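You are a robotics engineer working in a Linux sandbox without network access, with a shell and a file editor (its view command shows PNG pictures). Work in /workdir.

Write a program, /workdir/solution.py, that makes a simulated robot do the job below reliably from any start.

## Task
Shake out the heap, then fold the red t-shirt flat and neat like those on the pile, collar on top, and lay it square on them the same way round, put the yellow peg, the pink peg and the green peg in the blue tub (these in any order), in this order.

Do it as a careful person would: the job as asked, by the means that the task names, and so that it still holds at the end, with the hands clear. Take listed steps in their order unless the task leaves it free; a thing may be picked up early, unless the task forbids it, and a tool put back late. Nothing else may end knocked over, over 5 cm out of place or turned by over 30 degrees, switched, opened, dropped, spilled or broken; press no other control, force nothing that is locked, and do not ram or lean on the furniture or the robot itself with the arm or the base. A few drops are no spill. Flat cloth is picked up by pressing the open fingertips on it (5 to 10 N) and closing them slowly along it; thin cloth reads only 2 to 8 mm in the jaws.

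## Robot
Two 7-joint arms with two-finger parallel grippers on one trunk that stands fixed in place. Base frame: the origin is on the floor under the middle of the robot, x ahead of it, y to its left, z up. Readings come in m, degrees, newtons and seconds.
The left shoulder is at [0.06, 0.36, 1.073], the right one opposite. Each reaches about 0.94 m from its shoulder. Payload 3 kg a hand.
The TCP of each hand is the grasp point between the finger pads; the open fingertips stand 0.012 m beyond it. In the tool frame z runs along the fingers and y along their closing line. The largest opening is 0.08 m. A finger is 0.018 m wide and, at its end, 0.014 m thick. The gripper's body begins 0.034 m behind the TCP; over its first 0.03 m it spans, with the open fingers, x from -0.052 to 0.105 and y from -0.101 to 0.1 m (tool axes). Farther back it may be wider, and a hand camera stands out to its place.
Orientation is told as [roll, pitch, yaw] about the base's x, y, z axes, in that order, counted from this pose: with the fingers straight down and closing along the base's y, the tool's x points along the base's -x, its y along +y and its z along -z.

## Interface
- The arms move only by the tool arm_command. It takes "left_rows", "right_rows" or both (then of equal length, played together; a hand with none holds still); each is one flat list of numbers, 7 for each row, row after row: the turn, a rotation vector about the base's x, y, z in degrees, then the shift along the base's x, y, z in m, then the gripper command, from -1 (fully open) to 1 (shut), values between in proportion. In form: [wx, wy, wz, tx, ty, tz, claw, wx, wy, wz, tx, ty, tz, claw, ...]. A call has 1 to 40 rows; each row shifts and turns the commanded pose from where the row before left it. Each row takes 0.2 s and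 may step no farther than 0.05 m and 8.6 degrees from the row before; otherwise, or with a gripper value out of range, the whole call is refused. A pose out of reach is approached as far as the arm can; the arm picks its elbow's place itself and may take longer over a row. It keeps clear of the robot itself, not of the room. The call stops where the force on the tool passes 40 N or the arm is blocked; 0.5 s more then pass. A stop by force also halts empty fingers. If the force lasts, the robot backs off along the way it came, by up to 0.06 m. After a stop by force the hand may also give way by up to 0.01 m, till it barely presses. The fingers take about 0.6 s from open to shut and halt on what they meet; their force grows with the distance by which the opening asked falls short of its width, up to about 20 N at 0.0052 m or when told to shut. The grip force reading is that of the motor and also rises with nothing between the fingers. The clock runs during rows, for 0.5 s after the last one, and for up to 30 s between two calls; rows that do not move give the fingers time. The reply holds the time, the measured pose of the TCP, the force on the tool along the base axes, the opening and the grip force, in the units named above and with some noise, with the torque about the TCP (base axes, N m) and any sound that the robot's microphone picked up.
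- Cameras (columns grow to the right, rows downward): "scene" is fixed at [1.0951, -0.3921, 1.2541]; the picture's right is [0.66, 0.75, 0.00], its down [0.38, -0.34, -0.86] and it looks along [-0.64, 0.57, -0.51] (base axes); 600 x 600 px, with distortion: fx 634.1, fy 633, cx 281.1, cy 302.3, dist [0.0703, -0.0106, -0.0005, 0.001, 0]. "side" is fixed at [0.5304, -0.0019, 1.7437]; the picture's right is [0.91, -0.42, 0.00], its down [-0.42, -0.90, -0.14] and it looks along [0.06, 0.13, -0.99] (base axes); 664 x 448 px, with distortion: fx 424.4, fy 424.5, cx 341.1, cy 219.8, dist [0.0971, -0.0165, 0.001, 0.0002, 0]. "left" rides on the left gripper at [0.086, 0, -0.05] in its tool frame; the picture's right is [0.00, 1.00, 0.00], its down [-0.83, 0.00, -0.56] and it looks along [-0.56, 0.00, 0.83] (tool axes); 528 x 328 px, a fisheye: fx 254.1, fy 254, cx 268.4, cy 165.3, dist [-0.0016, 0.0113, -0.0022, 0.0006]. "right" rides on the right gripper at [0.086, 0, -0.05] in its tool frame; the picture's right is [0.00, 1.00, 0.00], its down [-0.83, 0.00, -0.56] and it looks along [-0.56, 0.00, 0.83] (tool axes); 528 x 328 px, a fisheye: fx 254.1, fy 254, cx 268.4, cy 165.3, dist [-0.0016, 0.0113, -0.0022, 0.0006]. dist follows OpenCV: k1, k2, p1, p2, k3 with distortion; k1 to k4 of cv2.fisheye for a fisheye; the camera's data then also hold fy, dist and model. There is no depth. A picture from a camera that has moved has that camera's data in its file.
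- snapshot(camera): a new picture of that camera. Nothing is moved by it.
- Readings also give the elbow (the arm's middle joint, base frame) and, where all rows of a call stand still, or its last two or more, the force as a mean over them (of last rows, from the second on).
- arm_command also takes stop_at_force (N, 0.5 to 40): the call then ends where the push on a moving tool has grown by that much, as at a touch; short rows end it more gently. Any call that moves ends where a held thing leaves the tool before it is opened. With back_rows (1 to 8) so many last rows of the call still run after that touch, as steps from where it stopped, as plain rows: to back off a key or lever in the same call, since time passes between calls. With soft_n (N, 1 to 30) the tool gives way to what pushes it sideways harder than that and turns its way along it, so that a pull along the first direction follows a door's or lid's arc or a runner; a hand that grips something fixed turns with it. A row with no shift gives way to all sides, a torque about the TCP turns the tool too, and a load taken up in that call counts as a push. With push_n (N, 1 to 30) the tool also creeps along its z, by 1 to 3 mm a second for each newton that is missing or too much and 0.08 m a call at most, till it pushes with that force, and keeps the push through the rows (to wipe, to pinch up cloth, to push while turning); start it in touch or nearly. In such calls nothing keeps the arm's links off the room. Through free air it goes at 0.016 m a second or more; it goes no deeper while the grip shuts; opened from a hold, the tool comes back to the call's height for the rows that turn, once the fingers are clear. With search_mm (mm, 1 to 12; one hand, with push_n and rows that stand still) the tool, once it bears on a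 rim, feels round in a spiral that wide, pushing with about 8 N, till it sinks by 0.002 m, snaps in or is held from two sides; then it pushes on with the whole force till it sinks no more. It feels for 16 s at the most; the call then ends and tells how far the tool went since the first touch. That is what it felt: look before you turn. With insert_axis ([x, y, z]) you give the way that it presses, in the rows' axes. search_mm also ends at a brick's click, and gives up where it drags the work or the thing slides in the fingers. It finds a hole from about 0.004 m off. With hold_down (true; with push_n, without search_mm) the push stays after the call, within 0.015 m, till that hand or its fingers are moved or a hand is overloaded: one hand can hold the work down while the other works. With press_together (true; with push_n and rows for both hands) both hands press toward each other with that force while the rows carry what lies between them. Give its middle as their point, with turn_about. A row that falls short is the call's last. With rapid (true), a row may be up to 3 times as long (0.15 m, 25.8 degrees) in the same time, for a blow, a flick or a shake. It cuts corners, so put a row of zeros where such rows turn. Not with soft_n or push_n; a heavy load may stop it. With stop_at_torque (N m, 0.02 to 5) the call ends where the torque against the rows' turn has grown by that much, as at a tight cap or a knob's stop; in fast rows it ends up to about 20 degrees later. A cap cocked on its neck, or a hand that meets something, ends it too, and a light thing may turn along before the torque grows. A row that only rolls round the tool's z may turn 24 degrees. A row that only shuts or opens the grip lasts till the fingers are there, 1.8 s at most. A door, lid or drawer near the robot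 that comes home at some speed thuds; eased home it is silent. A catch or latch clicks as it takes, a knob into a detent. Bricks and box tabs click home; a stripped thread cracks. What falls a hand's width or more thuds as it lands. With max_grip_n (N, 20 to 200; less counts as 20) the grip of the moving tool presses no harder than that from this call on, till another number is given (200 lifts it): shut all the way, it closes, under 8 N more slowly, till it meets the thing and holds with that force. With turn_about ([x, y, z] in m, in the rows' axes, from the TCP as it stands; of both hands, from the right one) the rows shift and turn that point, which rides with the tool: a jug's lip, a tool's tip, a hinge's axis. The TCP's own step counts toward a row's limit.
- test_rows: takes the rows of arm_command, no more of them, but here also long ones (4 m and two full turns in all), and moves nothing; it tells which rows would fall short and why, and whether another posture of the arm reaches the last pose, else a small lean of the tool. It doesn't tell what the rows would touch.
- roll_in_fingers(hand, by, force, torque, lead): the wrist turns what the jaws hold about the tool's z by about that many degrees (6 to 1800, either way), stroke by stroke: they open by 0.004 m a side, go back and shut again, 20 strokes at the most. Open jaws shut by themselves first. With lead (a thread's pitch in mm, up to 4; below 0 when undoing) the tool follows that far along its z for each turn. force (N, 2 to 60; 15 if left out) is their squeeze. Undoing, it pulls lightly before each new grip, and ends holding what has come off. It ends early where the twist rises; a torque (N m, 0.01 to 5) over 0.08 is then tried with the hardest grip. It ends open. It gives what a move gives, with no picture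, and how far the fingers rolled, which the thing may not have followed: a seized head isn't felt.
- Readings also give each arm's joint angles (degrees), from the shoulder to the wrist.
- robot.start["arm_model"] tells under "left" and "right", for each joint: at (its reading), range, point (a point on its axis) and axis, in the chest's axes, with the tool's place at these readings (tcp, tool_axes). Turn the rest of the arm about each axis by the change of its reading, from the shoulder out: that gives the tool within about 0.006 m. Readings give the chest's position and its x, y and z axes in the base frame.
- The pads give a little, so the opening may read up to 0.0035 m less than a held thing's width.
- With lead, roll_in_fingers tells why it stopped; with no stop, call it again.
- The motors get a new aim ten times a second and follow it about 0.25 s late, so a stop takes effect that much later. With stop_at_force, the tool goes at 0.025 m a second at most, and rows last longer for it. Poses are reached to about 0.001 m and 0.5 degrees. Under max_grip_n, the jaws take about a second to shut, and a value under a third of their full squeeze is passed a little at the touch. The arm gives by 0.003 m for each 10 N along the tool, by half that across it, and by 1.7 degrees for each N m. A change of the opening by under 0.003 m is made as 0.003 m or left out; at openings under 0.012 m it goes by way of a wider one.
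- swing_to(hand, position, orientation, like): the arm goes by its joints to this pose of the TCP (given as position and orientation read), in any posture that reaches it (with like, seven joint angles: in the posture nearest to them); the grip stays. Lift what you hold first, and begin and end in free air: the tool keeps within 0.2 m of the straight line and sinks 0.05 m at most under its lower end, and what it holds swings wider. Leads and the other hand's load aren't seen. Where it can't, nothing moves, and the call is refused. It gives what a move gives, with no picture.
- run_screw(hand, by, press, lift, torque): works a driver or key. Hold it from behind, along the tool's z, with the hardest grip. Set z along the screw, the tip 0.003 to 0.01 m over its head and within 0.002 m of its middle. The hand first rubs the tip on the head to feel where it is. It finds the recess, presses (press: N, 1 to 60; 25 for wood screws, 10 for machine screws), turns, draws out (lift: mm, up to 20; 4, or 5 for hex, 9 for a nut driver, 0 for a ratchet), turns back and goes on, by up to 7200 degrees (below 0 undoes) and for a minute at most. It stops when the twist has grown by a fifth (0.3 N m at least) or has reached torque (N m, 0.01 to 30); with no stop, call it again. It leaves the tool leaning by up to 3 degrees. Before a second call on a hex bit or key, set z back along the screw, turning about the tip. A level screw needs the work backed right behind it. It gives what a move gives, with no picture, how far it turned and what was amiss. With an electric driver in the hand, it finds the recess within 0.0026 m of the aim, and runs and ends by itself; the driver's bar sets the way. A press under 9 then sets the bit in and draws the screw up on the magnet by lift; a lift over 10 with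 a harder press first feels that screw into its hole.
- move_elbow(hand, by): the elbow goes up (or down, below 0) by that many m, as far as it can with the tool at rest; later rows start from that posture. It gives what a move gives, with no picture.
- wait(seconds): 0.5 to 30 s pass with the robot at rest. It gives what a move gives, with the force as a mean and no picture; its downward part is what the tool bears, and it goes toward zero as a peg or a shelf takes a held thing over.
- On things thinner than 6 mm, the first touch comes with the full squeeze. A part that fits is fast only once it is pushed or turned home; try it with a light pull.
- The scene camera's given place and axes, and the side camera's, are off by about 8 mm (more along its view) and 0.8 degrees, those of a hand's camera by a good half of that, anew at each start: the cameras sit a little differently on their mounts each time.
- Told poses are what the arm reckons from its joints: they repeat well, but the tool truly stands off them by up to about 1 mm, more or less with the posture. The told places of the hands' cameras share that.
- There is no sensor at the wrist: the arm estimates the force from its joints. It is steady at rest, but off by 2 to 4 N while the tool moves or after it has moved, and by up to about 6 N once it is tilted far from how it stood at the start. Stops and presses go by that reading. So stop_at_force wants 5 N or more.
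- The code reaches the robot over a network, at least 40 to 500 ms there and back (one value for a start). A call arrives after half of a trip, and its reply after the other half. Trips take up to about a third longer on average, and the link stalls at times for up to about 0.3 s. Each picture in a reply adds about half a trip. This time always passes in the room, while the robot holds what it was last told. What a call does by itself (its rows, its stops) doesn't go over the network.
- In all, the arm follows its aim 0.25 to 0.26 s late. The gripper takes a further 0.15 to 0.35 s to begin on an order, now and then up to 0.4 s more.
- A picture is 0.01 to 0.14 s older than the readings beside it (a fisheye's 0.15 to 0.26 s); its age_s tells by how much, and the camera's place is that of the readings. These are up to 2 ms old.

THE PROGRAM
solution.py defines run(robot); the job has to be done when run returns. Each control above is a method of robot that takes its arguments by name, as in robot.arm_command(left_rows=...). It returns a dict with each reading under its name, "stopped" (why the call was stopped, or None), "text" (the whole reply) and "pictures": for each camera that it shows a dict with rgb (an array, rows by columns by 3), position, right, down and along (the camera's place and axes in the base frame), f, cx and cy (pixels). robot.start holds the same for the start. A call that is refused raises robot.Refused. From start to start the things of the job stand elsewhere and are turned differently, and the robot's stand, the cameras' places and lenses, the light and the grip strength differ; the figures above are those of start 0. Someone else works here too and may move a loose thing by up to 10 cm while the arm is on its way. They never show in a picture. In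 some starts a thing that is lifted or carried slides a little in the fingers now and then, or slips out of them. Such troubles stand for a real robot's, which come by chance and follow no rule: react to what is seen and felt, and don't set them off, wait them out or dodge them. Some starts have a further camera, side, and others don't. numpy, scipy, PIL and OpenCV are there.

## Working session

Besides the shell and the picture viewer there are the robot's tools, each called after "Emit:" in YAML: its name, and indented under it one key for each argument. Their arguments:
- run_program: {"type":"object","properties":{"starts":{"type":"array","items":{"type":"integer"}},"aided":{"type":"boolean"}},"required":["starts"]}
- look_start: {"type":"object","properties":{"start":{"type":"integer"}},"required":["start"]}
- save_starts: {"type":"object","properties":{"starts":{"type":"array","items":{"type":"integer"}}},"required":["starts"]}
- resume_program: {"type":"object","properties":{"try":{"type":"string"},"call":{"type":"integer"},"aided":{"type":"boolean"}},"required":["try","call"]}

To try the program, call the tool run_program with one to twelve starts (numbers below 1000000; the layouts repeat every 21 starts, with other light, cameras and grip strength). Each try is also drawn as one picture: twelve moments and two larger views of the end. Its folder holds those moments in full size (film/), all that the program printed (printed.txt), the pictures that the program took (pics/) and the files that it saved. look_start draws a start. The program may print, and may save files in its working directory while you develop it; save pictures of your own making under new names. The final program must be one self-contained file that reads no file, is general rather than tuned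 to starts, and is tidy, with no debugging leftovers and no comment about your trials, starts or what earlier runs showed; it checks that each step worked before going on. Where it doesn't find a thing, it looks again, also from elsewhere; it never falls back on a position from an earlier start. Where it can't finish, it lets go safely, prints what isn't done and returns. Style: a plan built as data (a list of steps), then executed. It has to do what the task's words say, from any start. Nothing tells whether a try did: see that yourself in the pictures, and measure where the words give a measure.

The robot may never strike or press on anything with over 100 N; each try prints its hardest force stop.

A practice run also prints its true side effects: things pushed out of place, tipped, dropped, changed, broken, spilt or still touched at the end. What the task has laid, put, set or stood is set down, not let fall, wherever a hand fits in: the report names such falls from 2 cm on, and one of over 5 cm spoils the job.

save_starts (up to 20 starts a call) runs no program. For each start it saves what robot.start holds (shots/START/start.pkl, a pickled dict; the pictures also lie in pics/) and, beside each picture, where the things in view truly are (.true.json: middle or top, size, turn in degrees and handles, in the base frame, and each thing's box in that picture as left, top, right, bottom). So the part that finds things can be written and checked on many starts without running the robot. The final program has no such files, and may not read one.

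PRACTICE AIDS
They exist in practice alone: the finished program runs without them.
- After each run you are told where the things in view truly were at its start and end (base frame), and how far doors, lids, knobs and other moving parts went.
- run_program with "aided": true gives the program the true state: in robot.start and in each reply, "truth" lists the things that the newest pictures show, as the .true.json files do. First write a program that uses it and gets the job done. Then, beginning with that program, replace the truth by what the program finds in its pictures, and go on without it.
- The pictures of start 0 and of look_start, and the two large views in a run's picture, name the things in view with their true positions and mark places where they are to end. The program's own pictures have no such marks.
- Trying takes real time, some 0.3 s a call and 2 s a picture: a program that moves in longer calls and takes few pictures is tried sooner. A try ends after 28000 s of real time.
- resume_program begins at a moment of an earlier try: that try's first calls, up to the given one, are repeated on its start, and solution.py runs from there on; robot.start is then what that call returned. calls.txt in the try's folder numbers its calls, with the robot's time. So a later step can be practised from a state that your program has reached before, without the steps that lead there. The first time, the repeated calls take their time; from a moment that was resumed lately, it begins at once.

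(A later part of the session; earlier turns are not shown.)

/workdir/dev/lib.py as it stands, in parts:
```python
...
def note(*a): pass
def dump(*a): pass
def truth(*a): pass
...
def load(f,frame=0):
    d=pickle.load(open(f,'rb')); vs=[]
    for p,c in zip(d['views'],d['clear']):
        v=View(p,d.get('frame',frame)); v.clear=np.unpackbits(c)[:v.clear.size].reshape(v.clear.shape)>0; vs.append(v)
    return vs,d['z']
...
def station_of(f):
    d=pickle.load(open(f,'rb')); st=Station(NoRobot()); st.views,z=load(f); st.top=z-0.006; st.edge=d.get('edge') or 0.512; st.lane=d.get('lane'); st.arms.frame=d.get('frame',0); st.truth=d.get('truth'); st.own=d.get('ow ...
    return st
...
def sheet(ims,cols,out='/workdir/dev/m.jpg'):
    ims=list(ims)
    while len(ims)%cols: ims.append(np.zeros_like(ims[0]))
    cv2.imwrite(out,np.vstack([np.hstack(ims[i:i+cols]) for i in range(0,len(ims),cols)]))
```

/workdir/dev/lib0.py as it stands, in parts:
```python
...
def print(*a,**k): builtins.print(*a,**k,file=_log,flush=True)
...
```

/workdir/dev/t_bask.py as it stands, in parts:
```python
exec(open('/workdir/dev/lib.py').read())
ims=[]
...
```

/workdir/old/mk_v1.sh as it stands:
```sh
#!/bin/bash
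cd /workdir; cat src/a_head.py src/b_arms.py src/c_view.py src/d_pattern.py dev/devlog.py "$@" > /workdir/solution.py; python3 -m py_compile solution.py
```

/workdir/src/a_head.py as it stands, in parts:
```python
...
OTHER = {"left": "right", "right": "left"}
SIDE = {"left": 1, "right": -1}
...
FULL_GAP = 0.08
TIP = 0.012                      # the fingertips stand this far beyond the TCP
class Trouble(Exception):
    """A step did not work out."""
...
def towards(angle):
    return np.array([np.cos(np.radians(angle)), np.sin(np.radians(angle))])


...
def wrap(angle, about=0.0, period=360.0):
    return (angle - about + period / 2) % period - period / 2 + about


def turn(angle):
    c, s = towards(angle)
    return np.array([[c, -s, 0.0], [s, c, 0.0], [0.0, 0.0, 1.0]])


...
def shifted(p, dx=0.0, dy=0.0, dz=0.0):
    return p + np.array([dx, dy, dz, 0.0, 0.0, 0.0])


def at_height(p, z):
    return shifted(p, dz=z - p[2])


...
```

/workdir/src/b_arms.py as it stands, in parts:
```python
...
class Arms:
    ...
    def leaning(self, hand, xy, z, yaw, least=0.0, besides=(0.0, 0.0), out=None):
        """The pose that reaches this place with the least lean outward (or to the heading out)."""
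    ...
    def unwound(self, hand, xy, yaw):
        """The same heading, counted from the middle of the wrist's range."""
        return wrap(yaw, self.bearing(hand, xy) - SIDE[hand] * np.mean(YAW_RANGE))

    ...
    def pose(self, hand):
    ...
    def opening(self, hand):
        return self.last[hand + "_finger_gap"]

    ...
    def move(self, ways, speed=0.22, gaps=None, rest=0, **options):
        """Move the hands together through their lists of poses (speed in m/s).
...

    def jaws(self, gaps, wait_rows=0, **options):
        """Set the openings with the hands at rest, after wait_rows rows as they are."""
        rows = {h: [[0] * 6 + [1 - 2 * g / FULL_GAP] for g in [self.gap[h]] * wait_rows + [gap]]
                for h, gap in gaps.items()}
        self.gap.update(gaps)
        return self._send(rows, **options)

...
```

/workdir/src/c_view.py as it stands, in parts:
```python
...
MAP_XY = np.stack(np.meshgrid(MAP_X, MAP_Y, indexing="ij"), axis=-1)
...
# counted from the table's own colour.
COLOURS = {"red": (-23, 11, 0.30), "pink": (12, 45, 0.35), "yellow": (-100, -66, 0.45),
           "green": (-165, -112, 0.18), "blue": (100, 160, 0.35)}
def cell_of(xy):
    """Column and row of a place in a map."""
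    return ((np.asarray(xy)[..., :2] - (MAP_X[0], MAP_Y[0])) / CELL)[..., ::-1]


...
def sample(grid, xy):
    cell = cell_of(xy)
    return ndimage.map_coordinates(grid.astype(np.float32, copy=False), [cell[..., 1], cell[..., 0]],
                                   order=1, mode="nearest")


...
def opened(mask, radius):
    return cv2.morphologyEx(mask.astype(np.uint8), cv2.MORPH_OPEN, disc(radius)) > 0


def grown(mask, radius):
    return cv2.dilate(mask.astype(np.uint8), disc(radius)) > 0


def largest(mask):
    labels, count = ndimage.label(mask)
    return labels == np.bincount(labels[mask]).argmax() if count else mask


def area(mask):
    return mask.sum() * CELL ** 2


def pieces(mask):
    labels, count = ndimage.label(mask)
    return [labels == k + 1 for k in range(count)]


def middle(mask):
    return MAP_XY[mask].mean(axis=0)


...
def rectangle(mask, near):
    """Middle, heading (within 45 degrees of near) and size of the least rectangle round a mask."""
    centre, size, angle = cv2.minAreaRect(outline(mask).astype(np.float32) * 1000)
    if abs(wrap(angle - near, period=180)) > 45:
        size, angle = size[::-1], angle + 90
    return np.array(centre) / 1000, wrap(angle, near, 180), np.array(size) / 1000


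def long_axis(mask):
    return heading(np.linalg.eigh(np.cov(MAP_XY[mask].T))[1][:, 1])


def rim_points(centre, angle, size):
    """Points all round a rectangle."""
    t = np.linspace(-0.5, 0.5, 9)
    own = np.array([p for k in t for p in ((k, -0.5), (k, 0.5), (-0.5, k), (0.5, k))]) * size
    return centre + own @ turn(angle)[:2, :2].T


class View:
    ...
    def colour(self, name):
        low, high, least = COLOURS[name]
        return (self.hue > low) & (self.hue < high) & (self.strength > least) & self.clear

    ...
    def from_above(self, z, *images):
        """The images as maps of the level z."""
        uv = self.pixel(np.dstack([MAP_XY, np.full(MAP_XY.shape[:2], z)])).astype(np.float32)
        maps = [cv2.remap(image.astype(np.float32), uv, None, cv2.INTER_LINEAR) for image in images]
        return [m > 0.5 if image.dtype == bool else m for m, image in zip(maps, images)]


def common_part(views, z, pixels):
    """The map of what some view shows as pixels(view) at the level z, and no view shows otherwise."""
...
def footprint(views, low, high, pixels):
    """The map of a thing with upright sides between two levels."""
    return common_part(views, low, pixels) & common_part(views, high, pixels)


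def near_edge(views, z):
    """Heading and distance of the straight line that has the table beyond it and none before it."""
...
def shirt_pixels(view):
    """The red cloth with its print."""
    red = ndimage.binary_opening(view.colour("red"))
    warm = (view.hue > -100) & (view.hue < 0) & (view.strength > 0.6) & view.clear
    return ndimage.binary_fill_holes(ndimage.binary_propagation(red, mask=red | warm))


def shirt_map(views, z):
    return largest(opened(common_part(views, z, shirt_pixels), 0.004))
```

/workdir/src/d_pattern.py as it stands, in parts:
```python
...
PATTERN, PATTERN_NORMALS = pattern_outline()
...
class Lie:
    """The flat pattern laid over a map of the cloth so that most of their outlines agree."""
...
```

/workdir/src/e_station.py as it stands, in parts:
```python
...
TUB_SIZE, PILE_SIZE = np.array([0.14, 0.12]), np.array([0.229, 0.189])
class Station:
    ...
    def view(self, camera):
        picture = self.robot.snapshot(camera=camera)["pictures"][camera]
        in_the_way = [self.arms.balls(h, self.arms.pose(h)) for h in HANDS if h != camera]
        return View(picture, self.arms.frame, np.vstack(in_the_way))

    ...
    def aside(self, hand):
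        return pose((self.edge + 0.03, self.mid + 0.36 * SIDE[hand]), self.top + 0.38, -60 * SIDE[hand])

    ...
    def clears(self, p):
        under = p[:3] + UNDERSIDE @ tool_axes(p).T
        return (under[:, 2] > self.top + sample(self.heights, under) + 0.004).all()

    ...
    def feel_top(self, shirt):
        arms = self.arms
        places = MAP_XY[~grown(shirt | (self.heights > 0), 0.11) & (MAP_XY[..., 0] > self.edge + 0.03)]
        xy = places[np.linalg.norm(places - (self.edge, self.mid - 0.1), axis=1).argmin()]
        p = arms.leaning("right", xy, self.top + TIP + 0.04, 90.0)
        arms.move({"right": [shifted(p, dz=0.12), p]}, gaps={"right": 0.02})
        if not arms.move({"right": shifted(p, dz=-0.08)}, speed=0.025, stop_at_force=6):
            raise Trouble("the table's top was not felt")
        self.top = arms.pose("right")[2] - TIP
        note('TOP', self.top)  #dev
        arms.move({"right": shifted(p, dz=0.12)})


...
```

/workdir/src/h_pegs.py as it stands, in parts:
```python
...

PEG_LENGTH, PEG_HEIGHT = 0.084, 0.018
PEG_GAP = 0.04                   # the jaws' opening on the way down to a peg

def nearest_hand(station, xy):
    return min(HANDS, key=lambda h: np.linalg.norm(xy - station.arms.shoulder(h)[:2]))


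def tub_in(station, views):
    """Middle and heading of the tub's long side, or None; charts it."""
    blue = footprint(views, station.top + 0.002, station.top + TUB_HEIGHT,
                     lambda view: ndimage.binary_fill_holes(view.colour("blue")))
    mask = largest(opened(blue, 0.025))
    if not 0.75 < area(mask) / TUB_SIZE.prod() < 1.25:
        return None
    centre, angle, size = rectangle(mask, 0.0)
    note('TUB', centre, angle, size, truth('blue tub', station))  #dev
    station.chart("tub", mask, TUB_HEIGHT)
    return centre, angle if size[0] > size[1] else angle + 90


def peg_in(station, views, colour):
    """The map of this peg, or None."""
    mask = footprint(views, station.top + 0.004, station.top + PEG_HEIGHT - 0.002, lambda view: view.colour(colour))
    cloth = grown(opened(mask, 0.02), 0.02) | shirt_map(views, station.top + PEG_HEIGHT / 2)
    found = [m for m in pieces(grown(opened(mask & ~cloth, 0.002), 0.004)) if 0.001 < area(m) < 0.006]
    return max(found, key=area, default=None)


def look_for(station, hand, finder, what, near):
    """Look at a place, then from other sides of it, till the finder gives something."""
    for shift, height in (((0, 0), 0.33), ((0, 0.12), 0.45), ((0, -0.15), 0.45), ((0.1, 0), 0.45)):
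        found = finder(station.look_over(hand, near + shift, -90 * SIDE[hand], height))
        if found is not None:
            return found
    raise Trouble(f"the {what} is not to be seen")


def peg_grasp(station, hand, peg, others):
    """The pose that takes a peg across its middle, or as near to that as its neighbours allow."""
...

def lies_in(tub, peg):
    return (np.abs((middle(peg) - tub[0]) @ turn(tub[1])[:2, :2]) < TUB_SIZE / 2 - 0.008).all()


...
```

View /workdir/dev/m.jpg

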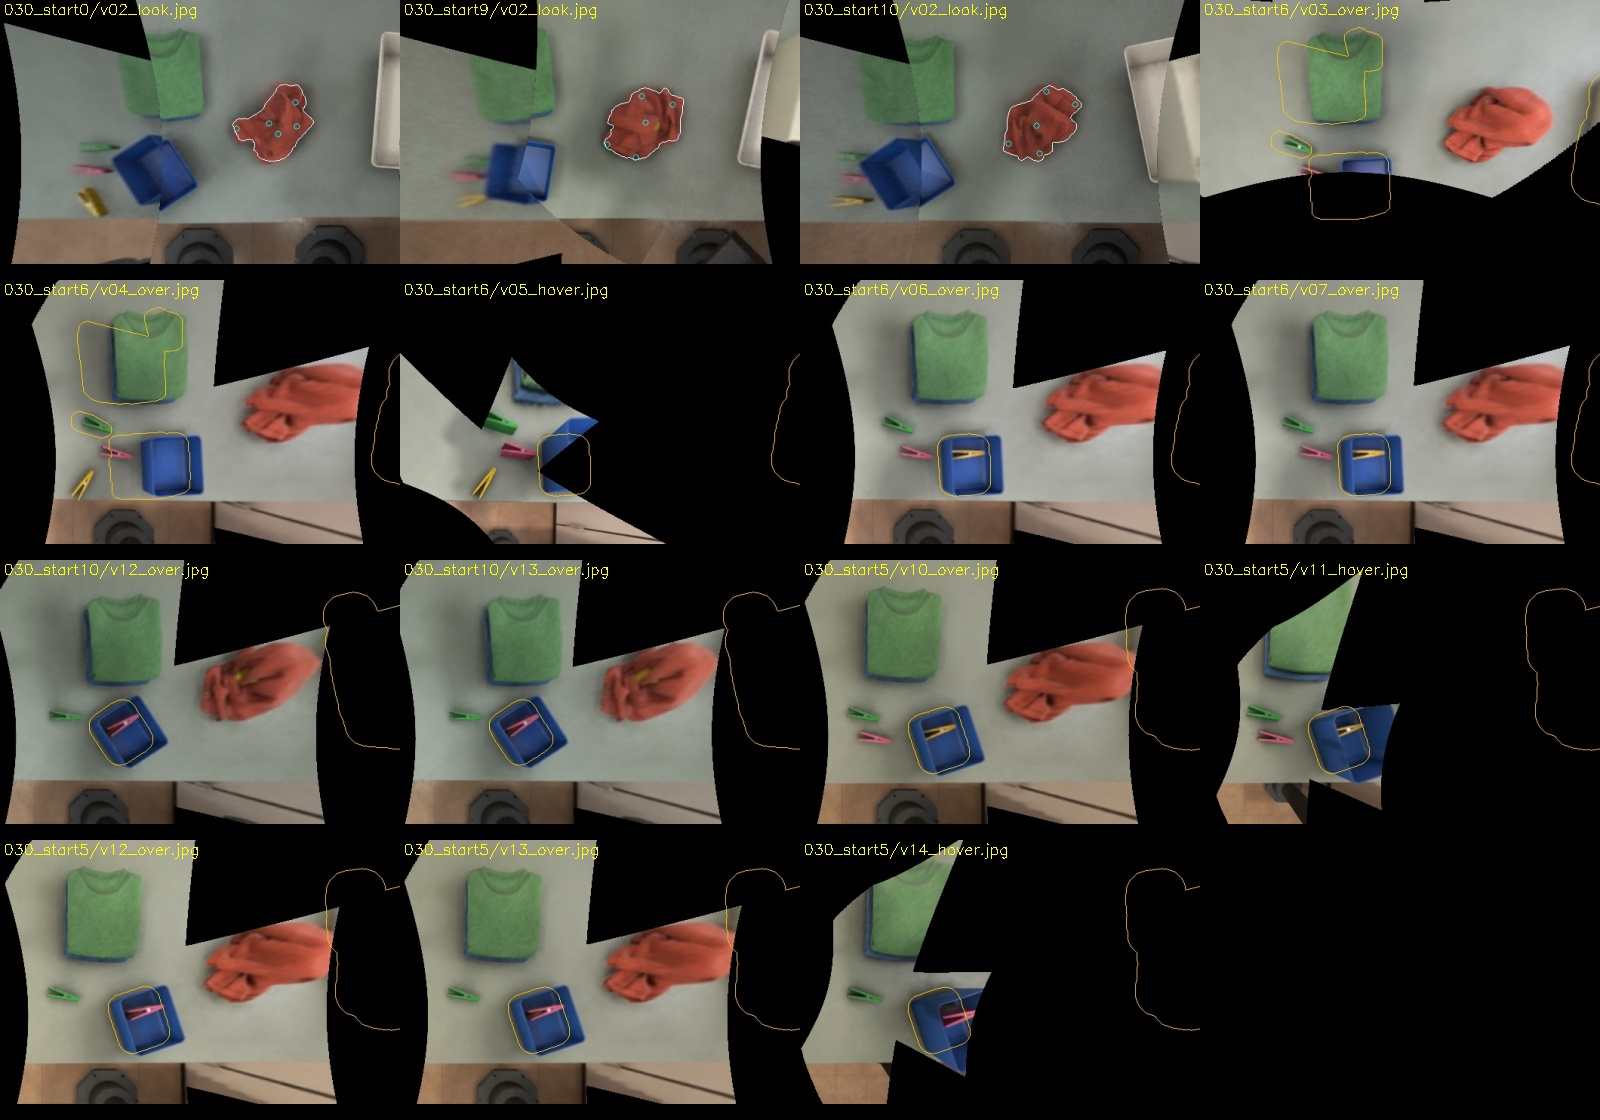

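```bash
cd /workdir && python3 - <<'EOF'
p='src/h_pegs.py'; s=open(p).read()
a=s.index('def peg_in('); b=s.index('def look_for(')
s=s[:a]+'''def peg_in(station, views, colour):
    """The map of this peg, or None."""
    z = station.top + 0.6 * PEG_HEIGHT
    cloth = grown(opened(common_part(views, z, lambda view: shirt_pixels(view) | view.colour("green")), 0.022), 0.025)
    mask = common_part(views, z, lambda view: view.colour(colour)) & (MAP_XY[..., 0] > station.edge - 0.03)
    found = [m for m in pieces(grown(mask, 0.004)) if 0.0008 < area(m) < 0.006 and cloth[m].mean() < 0.6]
    return max((m for m in found if 0.04 < rectangle(m, 0.0)[2].max() < 0.13), key=area, default=None)


'''+s[b:]
open(p,'w').write(s)
p='src/c_view.py'; s=open(p).read()
s=s.replace('"yellow": (-100, -66, 0.45)','"yellow": (-100, -58, 0.45)').replace('"pink": (12, 45, 0.35)','"pink": (12, 55, 0.35)')
open(p,'w').write(s)
EOF
cat > dev/t_peg.py <<'EOF'
exec(open('/workdir/dev/lib.py').read())
import sys
for f in sorted(glob.glob(sys.argv[1])):
    st=station_of(f); out=[]
    if 'v03' in f: continue
    for c in ('yellow','pink','green'):
        t=st.truth[c+' peg']; m=peg_in(st,st.views,c); xy=(turn(-st.arms.frame)@t['centre'])[:2]
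        vis=all(sample(st.views[0].from_above(0.75,st.views[0].clear)[0],rim_points(xy,t['yaw']-st.arms.frame,(0.084,0.02)))>0.5)
        intub=np.linalg.norm(np.subtract(t['centre'],st.truth['blue tub']['centre'])[:2])<0.06
        if m is None:
            if vis and not (intub and 'hover' in f): out.append(f'{c} missed'+' tub'*int(intub))
        else:
            e=rectangle(m,long_axis(m))[0]-xy
            if np.linalg.norm(e)>(0.03 if intub else 0.012) and vis or np.linalg.norm(e)>0.07: out.append(f'{c} off {e} vis {vis} tub {intub}')
    if out: print(f[5:],out)
EOF
python3 dev/t_peg.py 'runs/030_start*/v*over.pkl'
```

```text
030_start10/v12_over.pkl ['yellow missed tub']
030_start10/v13_over.pkl ['yellow missed tub']
030_start10/v14_hover.pkl ['pink off [ 0.001 -0.036] vis True tub True']
030_start10/v16_over.pkl ['yellow missed tub']
030_start10/v17_hover.pkl ['pink off [ 0.001 -0.036] vis True tub True']
030_start10/v19_over.pkl ['yellow missed tub']
030_start10/v20_hover.pkl ['pink off [-0.001 -0.039] vis True tub True']
030_start10/v22_over.pkl ['yellow missed tub']
030_start10/v23_hover.pkl ['pink off [-0.002 -0.039] vis True tub True']
030_start10/v25_over.pkl ['yellow missed tub']
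030_start10/v26_hover.pkl ['pink off [-0.001 -0.039] vis True tub True']
030_start10/v28_over.pkl ['yellow missed tub']
030_start10/v29_hover.pkl ['pink off [-0.001 -0.039] vis True tub True']
030_start11/v08_over.pkl ['yellow missed tub']
030_start3/v08_over.pkl ['yellow missed tub']
030_start3/v12_over.pkl ['yellow missed tub']
030_start3/v13_over.pkl ['yellow missed tub']
030_start3/v14_hover.pkl ['pink off [ 0.004 -0.037] vis True tub True']
030_start3/v15_over.pkl ['yellow missed tub']
030_start3/v16_over.pkl ['yellow missed tub']
030_start5/v08_over.pkl ['yellow missed tub']
030_start5/v12_over.pkl ['yellow missed tub']
030_start5/v13_over.pkl ['yellow missed tub']
030_start5/v14_hover.pkl ['pink off [-0.012 -0.054] vis True tub True']
030_start5/v15_over.pkl ['yellow missed tub']
030_start6/v08_over.pkl ['yellow missed tub']
030_start7/v07_over.pkl ['yellow missed tub']
030_start7/v09_over.pkl ['yellow missed tub']
030_start7/v11_over.pkl ['yellow missed tub']
030_start7/v14_over.pkl ['yellow missed tub']
030_start7/v15_over.pkl ['yellow missed tub']
030_start7/v16_hover.pkl ['pink off [-0.007 -0.055] vis True tub True']
030_start7/v17_over.pkl ['yellow missed tub']
030_start8/v04_over.pkl ['green off [-0.008 -0.009] vis True tub False']
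030_start8/v07_over.pkl ['green off [-0.008 -0.009] vis True tub False']
030_start8/v08_over.pkl ['yellow missed tub', 'green off [-0.009 -0.008] vis True tub False']
030_start8/v13_over.pkl ['yellow missed tub']
030_start8/v14_over.pkl ['yellow missed tub', 'green off [-0.009 -0.01 ] vis True tub False']
030_start8/v16_over.pkl ['yellow missed tub']
```

```bash
cd /workdir && python3 - <<'EOF'
p='src/h_pegs.py'; s=open(p).read()
a=s.index('def lies_in(')
s=s[:a]+'''def pick_peg(station, hand, colour, peg):
    """Take the peg, aiming again from close above it; returns the pose and how far off its middle that is."""
    arms, top = station.arms, station.top
    others = [peg_in(station, station.views, c) for c in PEGS if c != colour]
    crowd = np.any([np.zeros_like(peg), *(m for m in others if m is not None)], axis=0)
    p = peg_grasp(station, hand, peg, crowd)
    for _ in range(3):
        arms.move({hand: at_height(p, top + 0.14)}, rest=1)
        station.views = [station.view(hand)]
        dump('hover', station)  #dev
        peg = peg_in(station, station.views, colour)
        if peg is None:
            raise Trouble("it has gone from where it lay")
        aimed, p = p, peg_grasp(station, hand, peg, crowd)
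        if np.linalg.norm(p[:2] - aimed[:2]) < 0.015:
            break
    arms.move({hand: [at_height(p, top + 0.11), shifted(p, dz=0.025)]}, gaps={hand: PEG_GAP}, speed=0.12)
    if arms.feel(hand, p) > 0.006:
        raise Trouble("the fingers met something on the way down")
    arms.jaws({hand: 0.0})
    if arms.opening(hand) < 0.006:
        raise Trouble("the fingers closed on nothing")
    return p, (p[:2] - rectangle(peg, 0.0)[0]) @ towards(p[3])


def lower_peg(station, hand, grasp, off_middle, tub, spot):
    """Set the held peg down across the tub, so far along it and above its floor as spot says."""
    arms, top, (centre, angle) = station.arms, station.top, tub
    yaw = arms.unwound(hand, centre, wrap(angle + 90, -70 * SIDE[hand], 180))
    p = pose(centre + spot[0] * towards(angle) + off_middle * towards(yaw), grasp[2] + spot[1], yaw,
             turn(yaw - grasp[3])[:2, :2] @ grasp[4:])
    while not station.clears(p):
        p[2] += 0.002
    way = [at_height(grasp, top + 0.09), at_height(p, top + 0.09), at_height(p, top + 0.073)]
    arms.move({hand: way}, speed=0.12)
    if arms.opening(hand) < 0.006:
        raise Trouble("it slipped out of the fingers")
    if arms.feel(hand, p) > 0.028:
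        arms.move({hand: [way[1], way[0], shifted(grasp, dz=0.004)]}, speed=0.1)
        raise Trouble("it met the tub's rim")
    arms.jaws({hand: arms.opening(hand) + 0.009})


def shows_in_tub(station, tub, colour):
    inside = (np.abs((MAP_XY - tub[0]) @ turn(tub[1])[:2, :2]) < TUB_SIZE / 2 - 0.004).all(axis=-1)
    return area(inside & common_part(station.views, station.top + 0.025, lambda view: view.colour(colour))) > 0.0001


def put_peg(station, colour):
    arms = station.arms
    tub = np.array([station.edge + 0.12, station.lane[1] + 0.08]), 0.0
    hand = nearest_hand(station, tub[0])
    arms.move({OTHER[hand]: station.aside(OTHER[hand]), hand: at_height(arms.pose(hand), station.top + 0.33)},
              gaps={hand: FULL_GAP})
    for attempt in range(7):
        tub = look_for(station, hand, lambda views: tub_in(station, views), "tub", tub[0] + (0.0, 0.05))
        peg = peg_in(station, station.views, colour)
        if shows_in_tub(station, tub, colour) and (peg is None or np.linalg.norm(middle(peg) - tub[0]) < 0.05):
            return
        if peg is None:
            peg = look_for(station, hand, lambda views: peg_in(station, views, colour), colour + " peg", tub[0] + (0.0, 0.15))
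        note('PEG', colour, rectangle(peg, long_axis(peg)), truth(colour + ' peg', station))  #dev
        if np.linalg.norm(middle(peg) - tub[0]) < 0.045:
            return
        try:
            lower_peg(station, hand, *pick_peg(station, hand, colour, peg), tub, PEGS[colour])
        except Trouble as trouble:
            print(f"The {colour} peg needs another go: {trouble}")
            arms.jaws({hand: min(arms.opening(hand) + 0.012, PEG_GAP)})
        arms.move({hand: at_height(arms.pose(hand), station.top + 0.12)})
        arms.gap[hand] = FULL_GAP
    raise Trouble(f"the {colour} peg is not in the tub")
'''
s=s.replace('''PEG_LENGTH, PEG_HEIGHT = 0.084, 0.018
''','''# Where each peg goes: how far along the tub from its middle, and how much higher than it lay on the table.
PEGS = {"yellow": (0.02, 0.008), "pink": (-0.02, 0.008), "green": (0.0, 0.024)}
PEG_HEIGHT = 0.018
''').replace("for attempt in range(7)","for _ in range(7)")
open(p,'w').write(s)
p='src/b_arms.py'; s=open(p).read()
s=s.replace('''    def jaws(self''','''    def feel(self, hand, p, speed=0.012):
        """Go gently towards a pose till something is touched; returns how much of the way is left."""
        self.move({hand: p}, speed=speed, stop_at_force=6)
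        return np.linalg.norm(self.pose(hand)[:3] - p[:3])

    def jaws(self''')
open(p,'w').write(s)
p='src/e_station.py'; s=open(p).read()
s=s.replace('''        p = arms.leaning("right", xy, self.top + TIP + 0.04, 90.0)
        arms.move({"right": [shifted(p, dz=0.12), p]}, gaps={"right": 0.02})
        if not arms.move({"right": shifted(p, dz=-0.08)}, speed=0.025, stop_at_force=6):
            raise Trouble("the table's top was not felt")
        self.top = arms.pose("right")[2] - TIP
        note('TOP', self.top)  #dev
        arms.move({"right": shifted(p, dz=0.12)})
''','''        p = arms.leaning("right", xy, self.top + TIP + 0.025, 90.0)
        arms.move({"right": [shifted(p, dz=0.12), p]}, gaps={"right": 0.02})
        if arms.feel("right", shifted(p, dz=-0.06), speed=0.009) < 0.003:
            raise Trouble("the table's top was not felt")
        self.top = arms.pose("right")[2] - TIP
        note('TOP', self.top)  #dev
        arms.move({"right": shifted(p, dz=0.12)})
''')
open(p,'w').write(s)
EOF
cat > dev/t_lie.py <<'EOF'
exec(open('/workdir/dev/lib.py').read())
ims=[]
def part(L,s,lo,hi):
    k=(PATTERN[:,1]*s>0.04)&(PATTERN[:,0]>=lo)&(PATTERN[:,0]<hi); return L.agrees[k].mean()
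for f in sorted(glob.glob('runs/009_start*/v04_diag.pkl')+glob.glob('runs/009_start*/v05_flat.pkl')+glob.glob('runs/016_start*/v0[12]*.pkl')):
    vs,z=load(f); m=shirt_map(vs,z); t=time.time(); L=Lie(m); t=time.time()-t
    fish=common_part(vs,z,lambda v:v.colour('yellow'))&m
    print(f[5:],f'{t:.1f}s area {area(m):.3f} all {L.agrees.mean():.2f} down {L.down:.0f}',[(s,[round(part(L,s,*r),1) for r in((0,.1),(.1,.2),(.2,.33),(.33,.43))]) for s in(1,-1)].__repr__().replace('np.float64',''),'fish %.4f'%area(fish),(middle(fish)-L.pose[:2])@turn(L.down)[:2,:2] if fish.any() else '')
    im=top(vs,z); P=L.pose[:2]+PATTERN@turn(L.down)[:2,:2].T
    for p,a in zip(P,L.agrees): cv2.circle(im,tuple(int(x) for x in cell_of(p)),2,(0,255,0) if a else (0,0,0),-1)
    ims.append(cv2.resize(np.ascontiguousarray(im[50:370,220:620][::-1,::-1]),None,fx=.75,fy=.75,interpolation=cv2.INTER_AREA))
sheet(ims,5)
EOF
python3 dev/t_lie.py
```

```text
009_start0/v04_diag.pkl 0.3s area 0.100 all 0.43 down 44 [(1, [(1.0), (0.9), (0.4), (0.1)]), (-1, [(0.9), (0.0), (0.0), (0.0)])] fish 0.0000 
009_start0/v05_flat.pkl 0.3s area 0.101 all 0.28 down 101 [(1, [(0.0), (0.3), (0.8), (0.7)]), (-1, [(0.0), (0.0), (0.1), (0.2)])] fish 0.0000 
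009_start1/v04_diag.pkl 0.3s area 0.125 all 0.39 down 185 [(1, [(0.0), (0.4), (1.0), (0.7)]), (-1, [(0.1), (0.1), (0.2), (0.7)])] fish 0.0039 [ 0.131 -0.013]
009_start1/v05_flat.pkl 0.3s area 0.082 all 0.24 down 255 [(1, [(0.7), (0.7), (0.5), (0.0)]), (-1, [(0.0), (0.0), (0.0), (0.0)])] fish 0.0030 [0.152 0.047]
009_start15/v04_diag.pkl 0.3s area 0.094 all 0.34 down 320 [(1, [(0.2), (0.0), (0.0), (0.0)]), (-1, [(0.9), (0.9), (1.0), (0.1)])] fish 0.0000 
009_start19/v04_diag.pkl 0.3s area 0.104 all 0.42 down 318 [(1, [(0.3), (0.0), (0.0), (0.0)]), (-1, [(0.9), (0.9), (1.0), (0.2)])] fish 0.0036 [0.144 0.001]
009_start19/v05_flat.pkl 0.3s area 0.112 all 0.60 down 1 [(1, [(0.0), (0.5), (1.0), (1.0)]), (-1, [(0.0), (0.9), (1.0), (0.8)])] fish 0.0029 [0.157 0.003]
009_start20/v04_diag.pkl 0.3s area 0.085 all 0.41 down 45 [(1, [(1.0), (1.0), (0.2), (0.0)]), (-1, [(0.8), (0.0), (0.0), (0.0)])] fish 0.0000 
009_start20/v05_flat.pkl 0.3s area 0.107 all 0.30 down 41 [(1, [(0.9), (0.5), (0.5), (0.0)]), (-1, [(0.3), (0.1), (0.5), (0.0)])] fish 0.0000 
009_start3/v04_diag.pkl 0.3s area 0.096 all 0.37 down 177 [(1, [(0.0), (0.0), (0.8), (1.0)]), (-1, [(0.0), (0.0), (0.2), (0.8)])] fish 0.0036 [ 0.175 -0.002]
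009_start3/v05_flat.pkl 0.3s area 0.088 all 0.43 down 224 [(1, [(0.9), (1.0), (1.0), (0.6)]), (-1, [(0.0), (0.0), (0.0), (0.0)])] fish 0.0000 
009_start7/v04_diag.pkl 0.3s area 0.112 all 0.34 down 317 [(1, [(0.2), (0.0), (0.0), (0.0)]), (-1, [(0.6), (0.8), (0.9), (0.3)])] fish 0.0000 
009_start7/v05_flat.pkl 0.3s area 0.105 all 0.44 down 87 [(1, [(0.1), (0.1), (1.0), (0.7)]), (-1, [(0.0), (0.1), (1.0), (0.8)])] fish 0.0000 
016_start19/v01_diag.pkl 0.3s area 0.106 all 0.38 down 319 [(1, [(0.8), (0.0), (0.0), (0.0)]), (-1, [(0.8), (0.9), (0.5), (0.1)])] fish 0.0040 [0.153 0.   ]
016_start19/v02_sideways.pkl 0.3s area 0.121 all 0.39 down 260 [(1, [(0.7), (0.6), (1.0), (0.9)]), (-1, [(0.0), (0.0), (0.0), (0.0)])] fish 0.0032 [0.157 0.006]
```

View /workdir/dev/m.jpg

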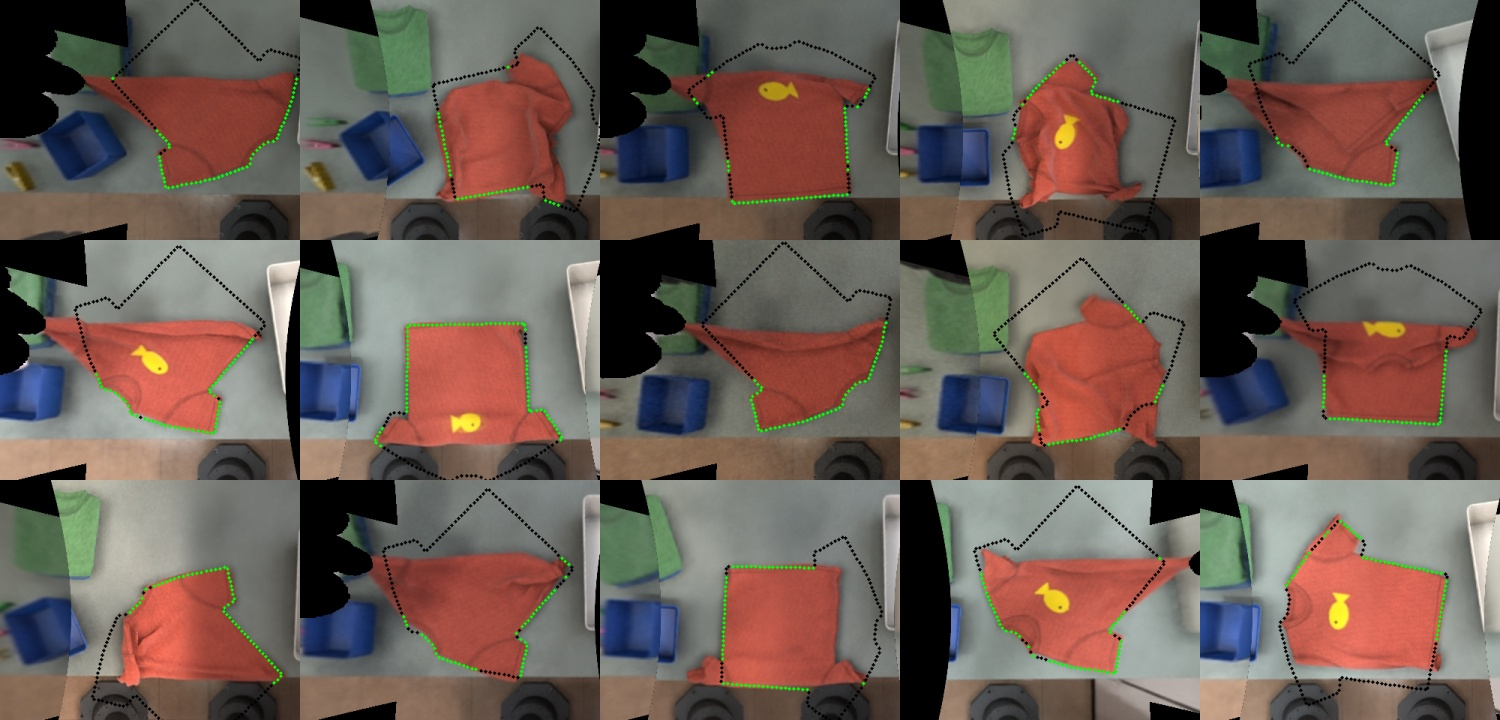

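```bash
cd /workdir && cat > dev/t_pile.py <<'EOF'
exec(open('/workdir/dev/lib.py').read())
TR={}
for d in glob.glob('runs/030_start*'):
    for f in glob.glob(d+'/v*.pkl'):
        t=pickle.load(open(f,'rb'))['truth']
        if 'folded green t-shirt' in t: TR[d]=t['folded green t-shirt']
for d,t in sorted(TR.items()):
    for f in (d+'/v02_look.pkl',d+'/v03_over.pkl'):
        if not os.path.exists(f): continue
        st=station_of(f); m=largest(opened(footprint(st.views,st.top+0.028,st.top+0.04,lambda v:v.colour('green')),0.02))
        c,a,s=rectangle(m,0); xy=(turn(-st.arms.frame)@t['centre'])[:2]
        print(f[5:],c-xy,round(a-(t['yaw']+90-st.arms.frame),1),s, near_edge(st.views,st.top) if 'look' in f else '')
EOF
python3 dev/t_pile.py; grep -h push_n runs/016_start19/log.txt runs/009_start{0,7}/log.txt | cut -c1-170
```

```text
030_start1/v02_look.pkl [-0.012  0.006] 2.0 [0.198 0.175] (np.float64(-0.75), np.float64(0.5140000000000002))
030_start10/v02_look.pkl [-0.01  -0.007] 3.6 [0.203 0.192] (np.float64(-0.5), np.float64(0.5120000000000002))
030_start10/v03_over.pkl [-0.004  0.001] -1.6 [0.204 0.175] 
030_start11/v02_look.pkl [-0.008  0.006] 3.2 [0.197 0.184] (np.float64(0.0), np.float64(0.5120000000000002))
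030_start11/v03_over.pkl [-0.003 -0.004] 1.3 [0.208 0.176] 
030_start3/v02_look.pkl [-0.003 -0.003] -0.0 [0.209 0.167] (np.float64(0.0), np.float64(0.5180000000000002))
030_start3/v03_over.pkl [-0.011  0.004] 0.7 [0.205 0.177] 
030_start5/v02_look.pkl [-0.017  0.027] -0.6 [0.168 0.179] (np.float64(-1.0), np.float64(0.5200000000000002))
030_start5/v03_over.pkl [-0.005 -0.004] 0.4 [0.212 0.183] 
030_start6/v02_look.pkl [-0.003  0.009] -1.2 [0.208 0.184] (np.float64(-0.5), np.float64(0.5160000000000002))
030_start6/v03_over.pkl [-0.007  0.   ] -0.0 [0.209 0.178] 
030_start7/v02_look.pkl [-0.005  0.   ] -1.6 [0.2   0.174] (np.float64(-1.0), np.float64(0.5120000000000002))
030_start7/v03_over.pkl [-0.003 -0.006] 1.1 [0.211 0.179] 
030_start8/v02_look.pkl [-0.01  -0.011] 0.1 [0.196 0.174] (np.float64(-1.0), np.float64(0.5120000000000002))
030_start8/v03_over.pkl [-0.002 -0.006] 0.5 [0.206 0.177] 
  #6 t=91.2 w=316 {'push_n': 7} L[ 0.559 -0.014  0.755][  0   0 -56]F[0.2 0.8 7.2] 3.5mm 13.3N  
  #18 t=125.4 w=407 {'push_n': 7} L[0.793 0.169 0.755][   0    0 -100]F[ 0.3 -0.8  7.2] 6.6mm 5.0N R[ 0.731 -0.195  0.755][ 0  0 80]F[-0.8  1.6  7.4] 4.5mm 6.1N  
  #6 t=14.6 w=44 {'push_n': 7} R[ 0.759 -0.007  0.755][ 0  0 80]F[-1.  -2.2  7. ] 5.5mm 20.0N  
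  #13 t=38.6 w=263 {'push_n': 7} L[ 0.717 -0.016  0.754][   1    0 -122]F[1.9 0.4 7.4] 4.1mm 19.9N  
  #21 t=65.3 w=462 {'push_n': 7} R[ 0.721 -0.248  0.756][ 0 10 99]F[-0.2 -1.7  7.3] 6.2mm 4.8N  
  #32 t=95.0 w=672 {'push_n': 7} R[ 0.561 -0.029  0.756][  0   0 -14]F[-0.2 -1.   7.1] 4.6mm 20.2N  
  #6 t=14.4 w=38 {'push_n': 7} L[0.694 0.002 0.756][  0   0 -40]F[-0.4  0.9  7.5] 8.3mm 25.2N  
  #13 t=40.7 w=301 {'push_n': 7} R[ 0.597 -0.042  0.757][ 0  0 79]F[0.9 0.6 6.1] 7.0mm 8.1N  
  #21 t=65.7 w=522 {'push_n': 7} L[0.693 0.035 0.755][   0    0 -120]F[ 0.2 -2.1  6.1] 4.5mm 26.6N  
  #32 t=95.9 w=756 {'push_n': 7} R[ 0.541 -0.126  0.755][ 0  0 31]F[1.4 0.3 5.8] 4.5mm 26.2N  
```

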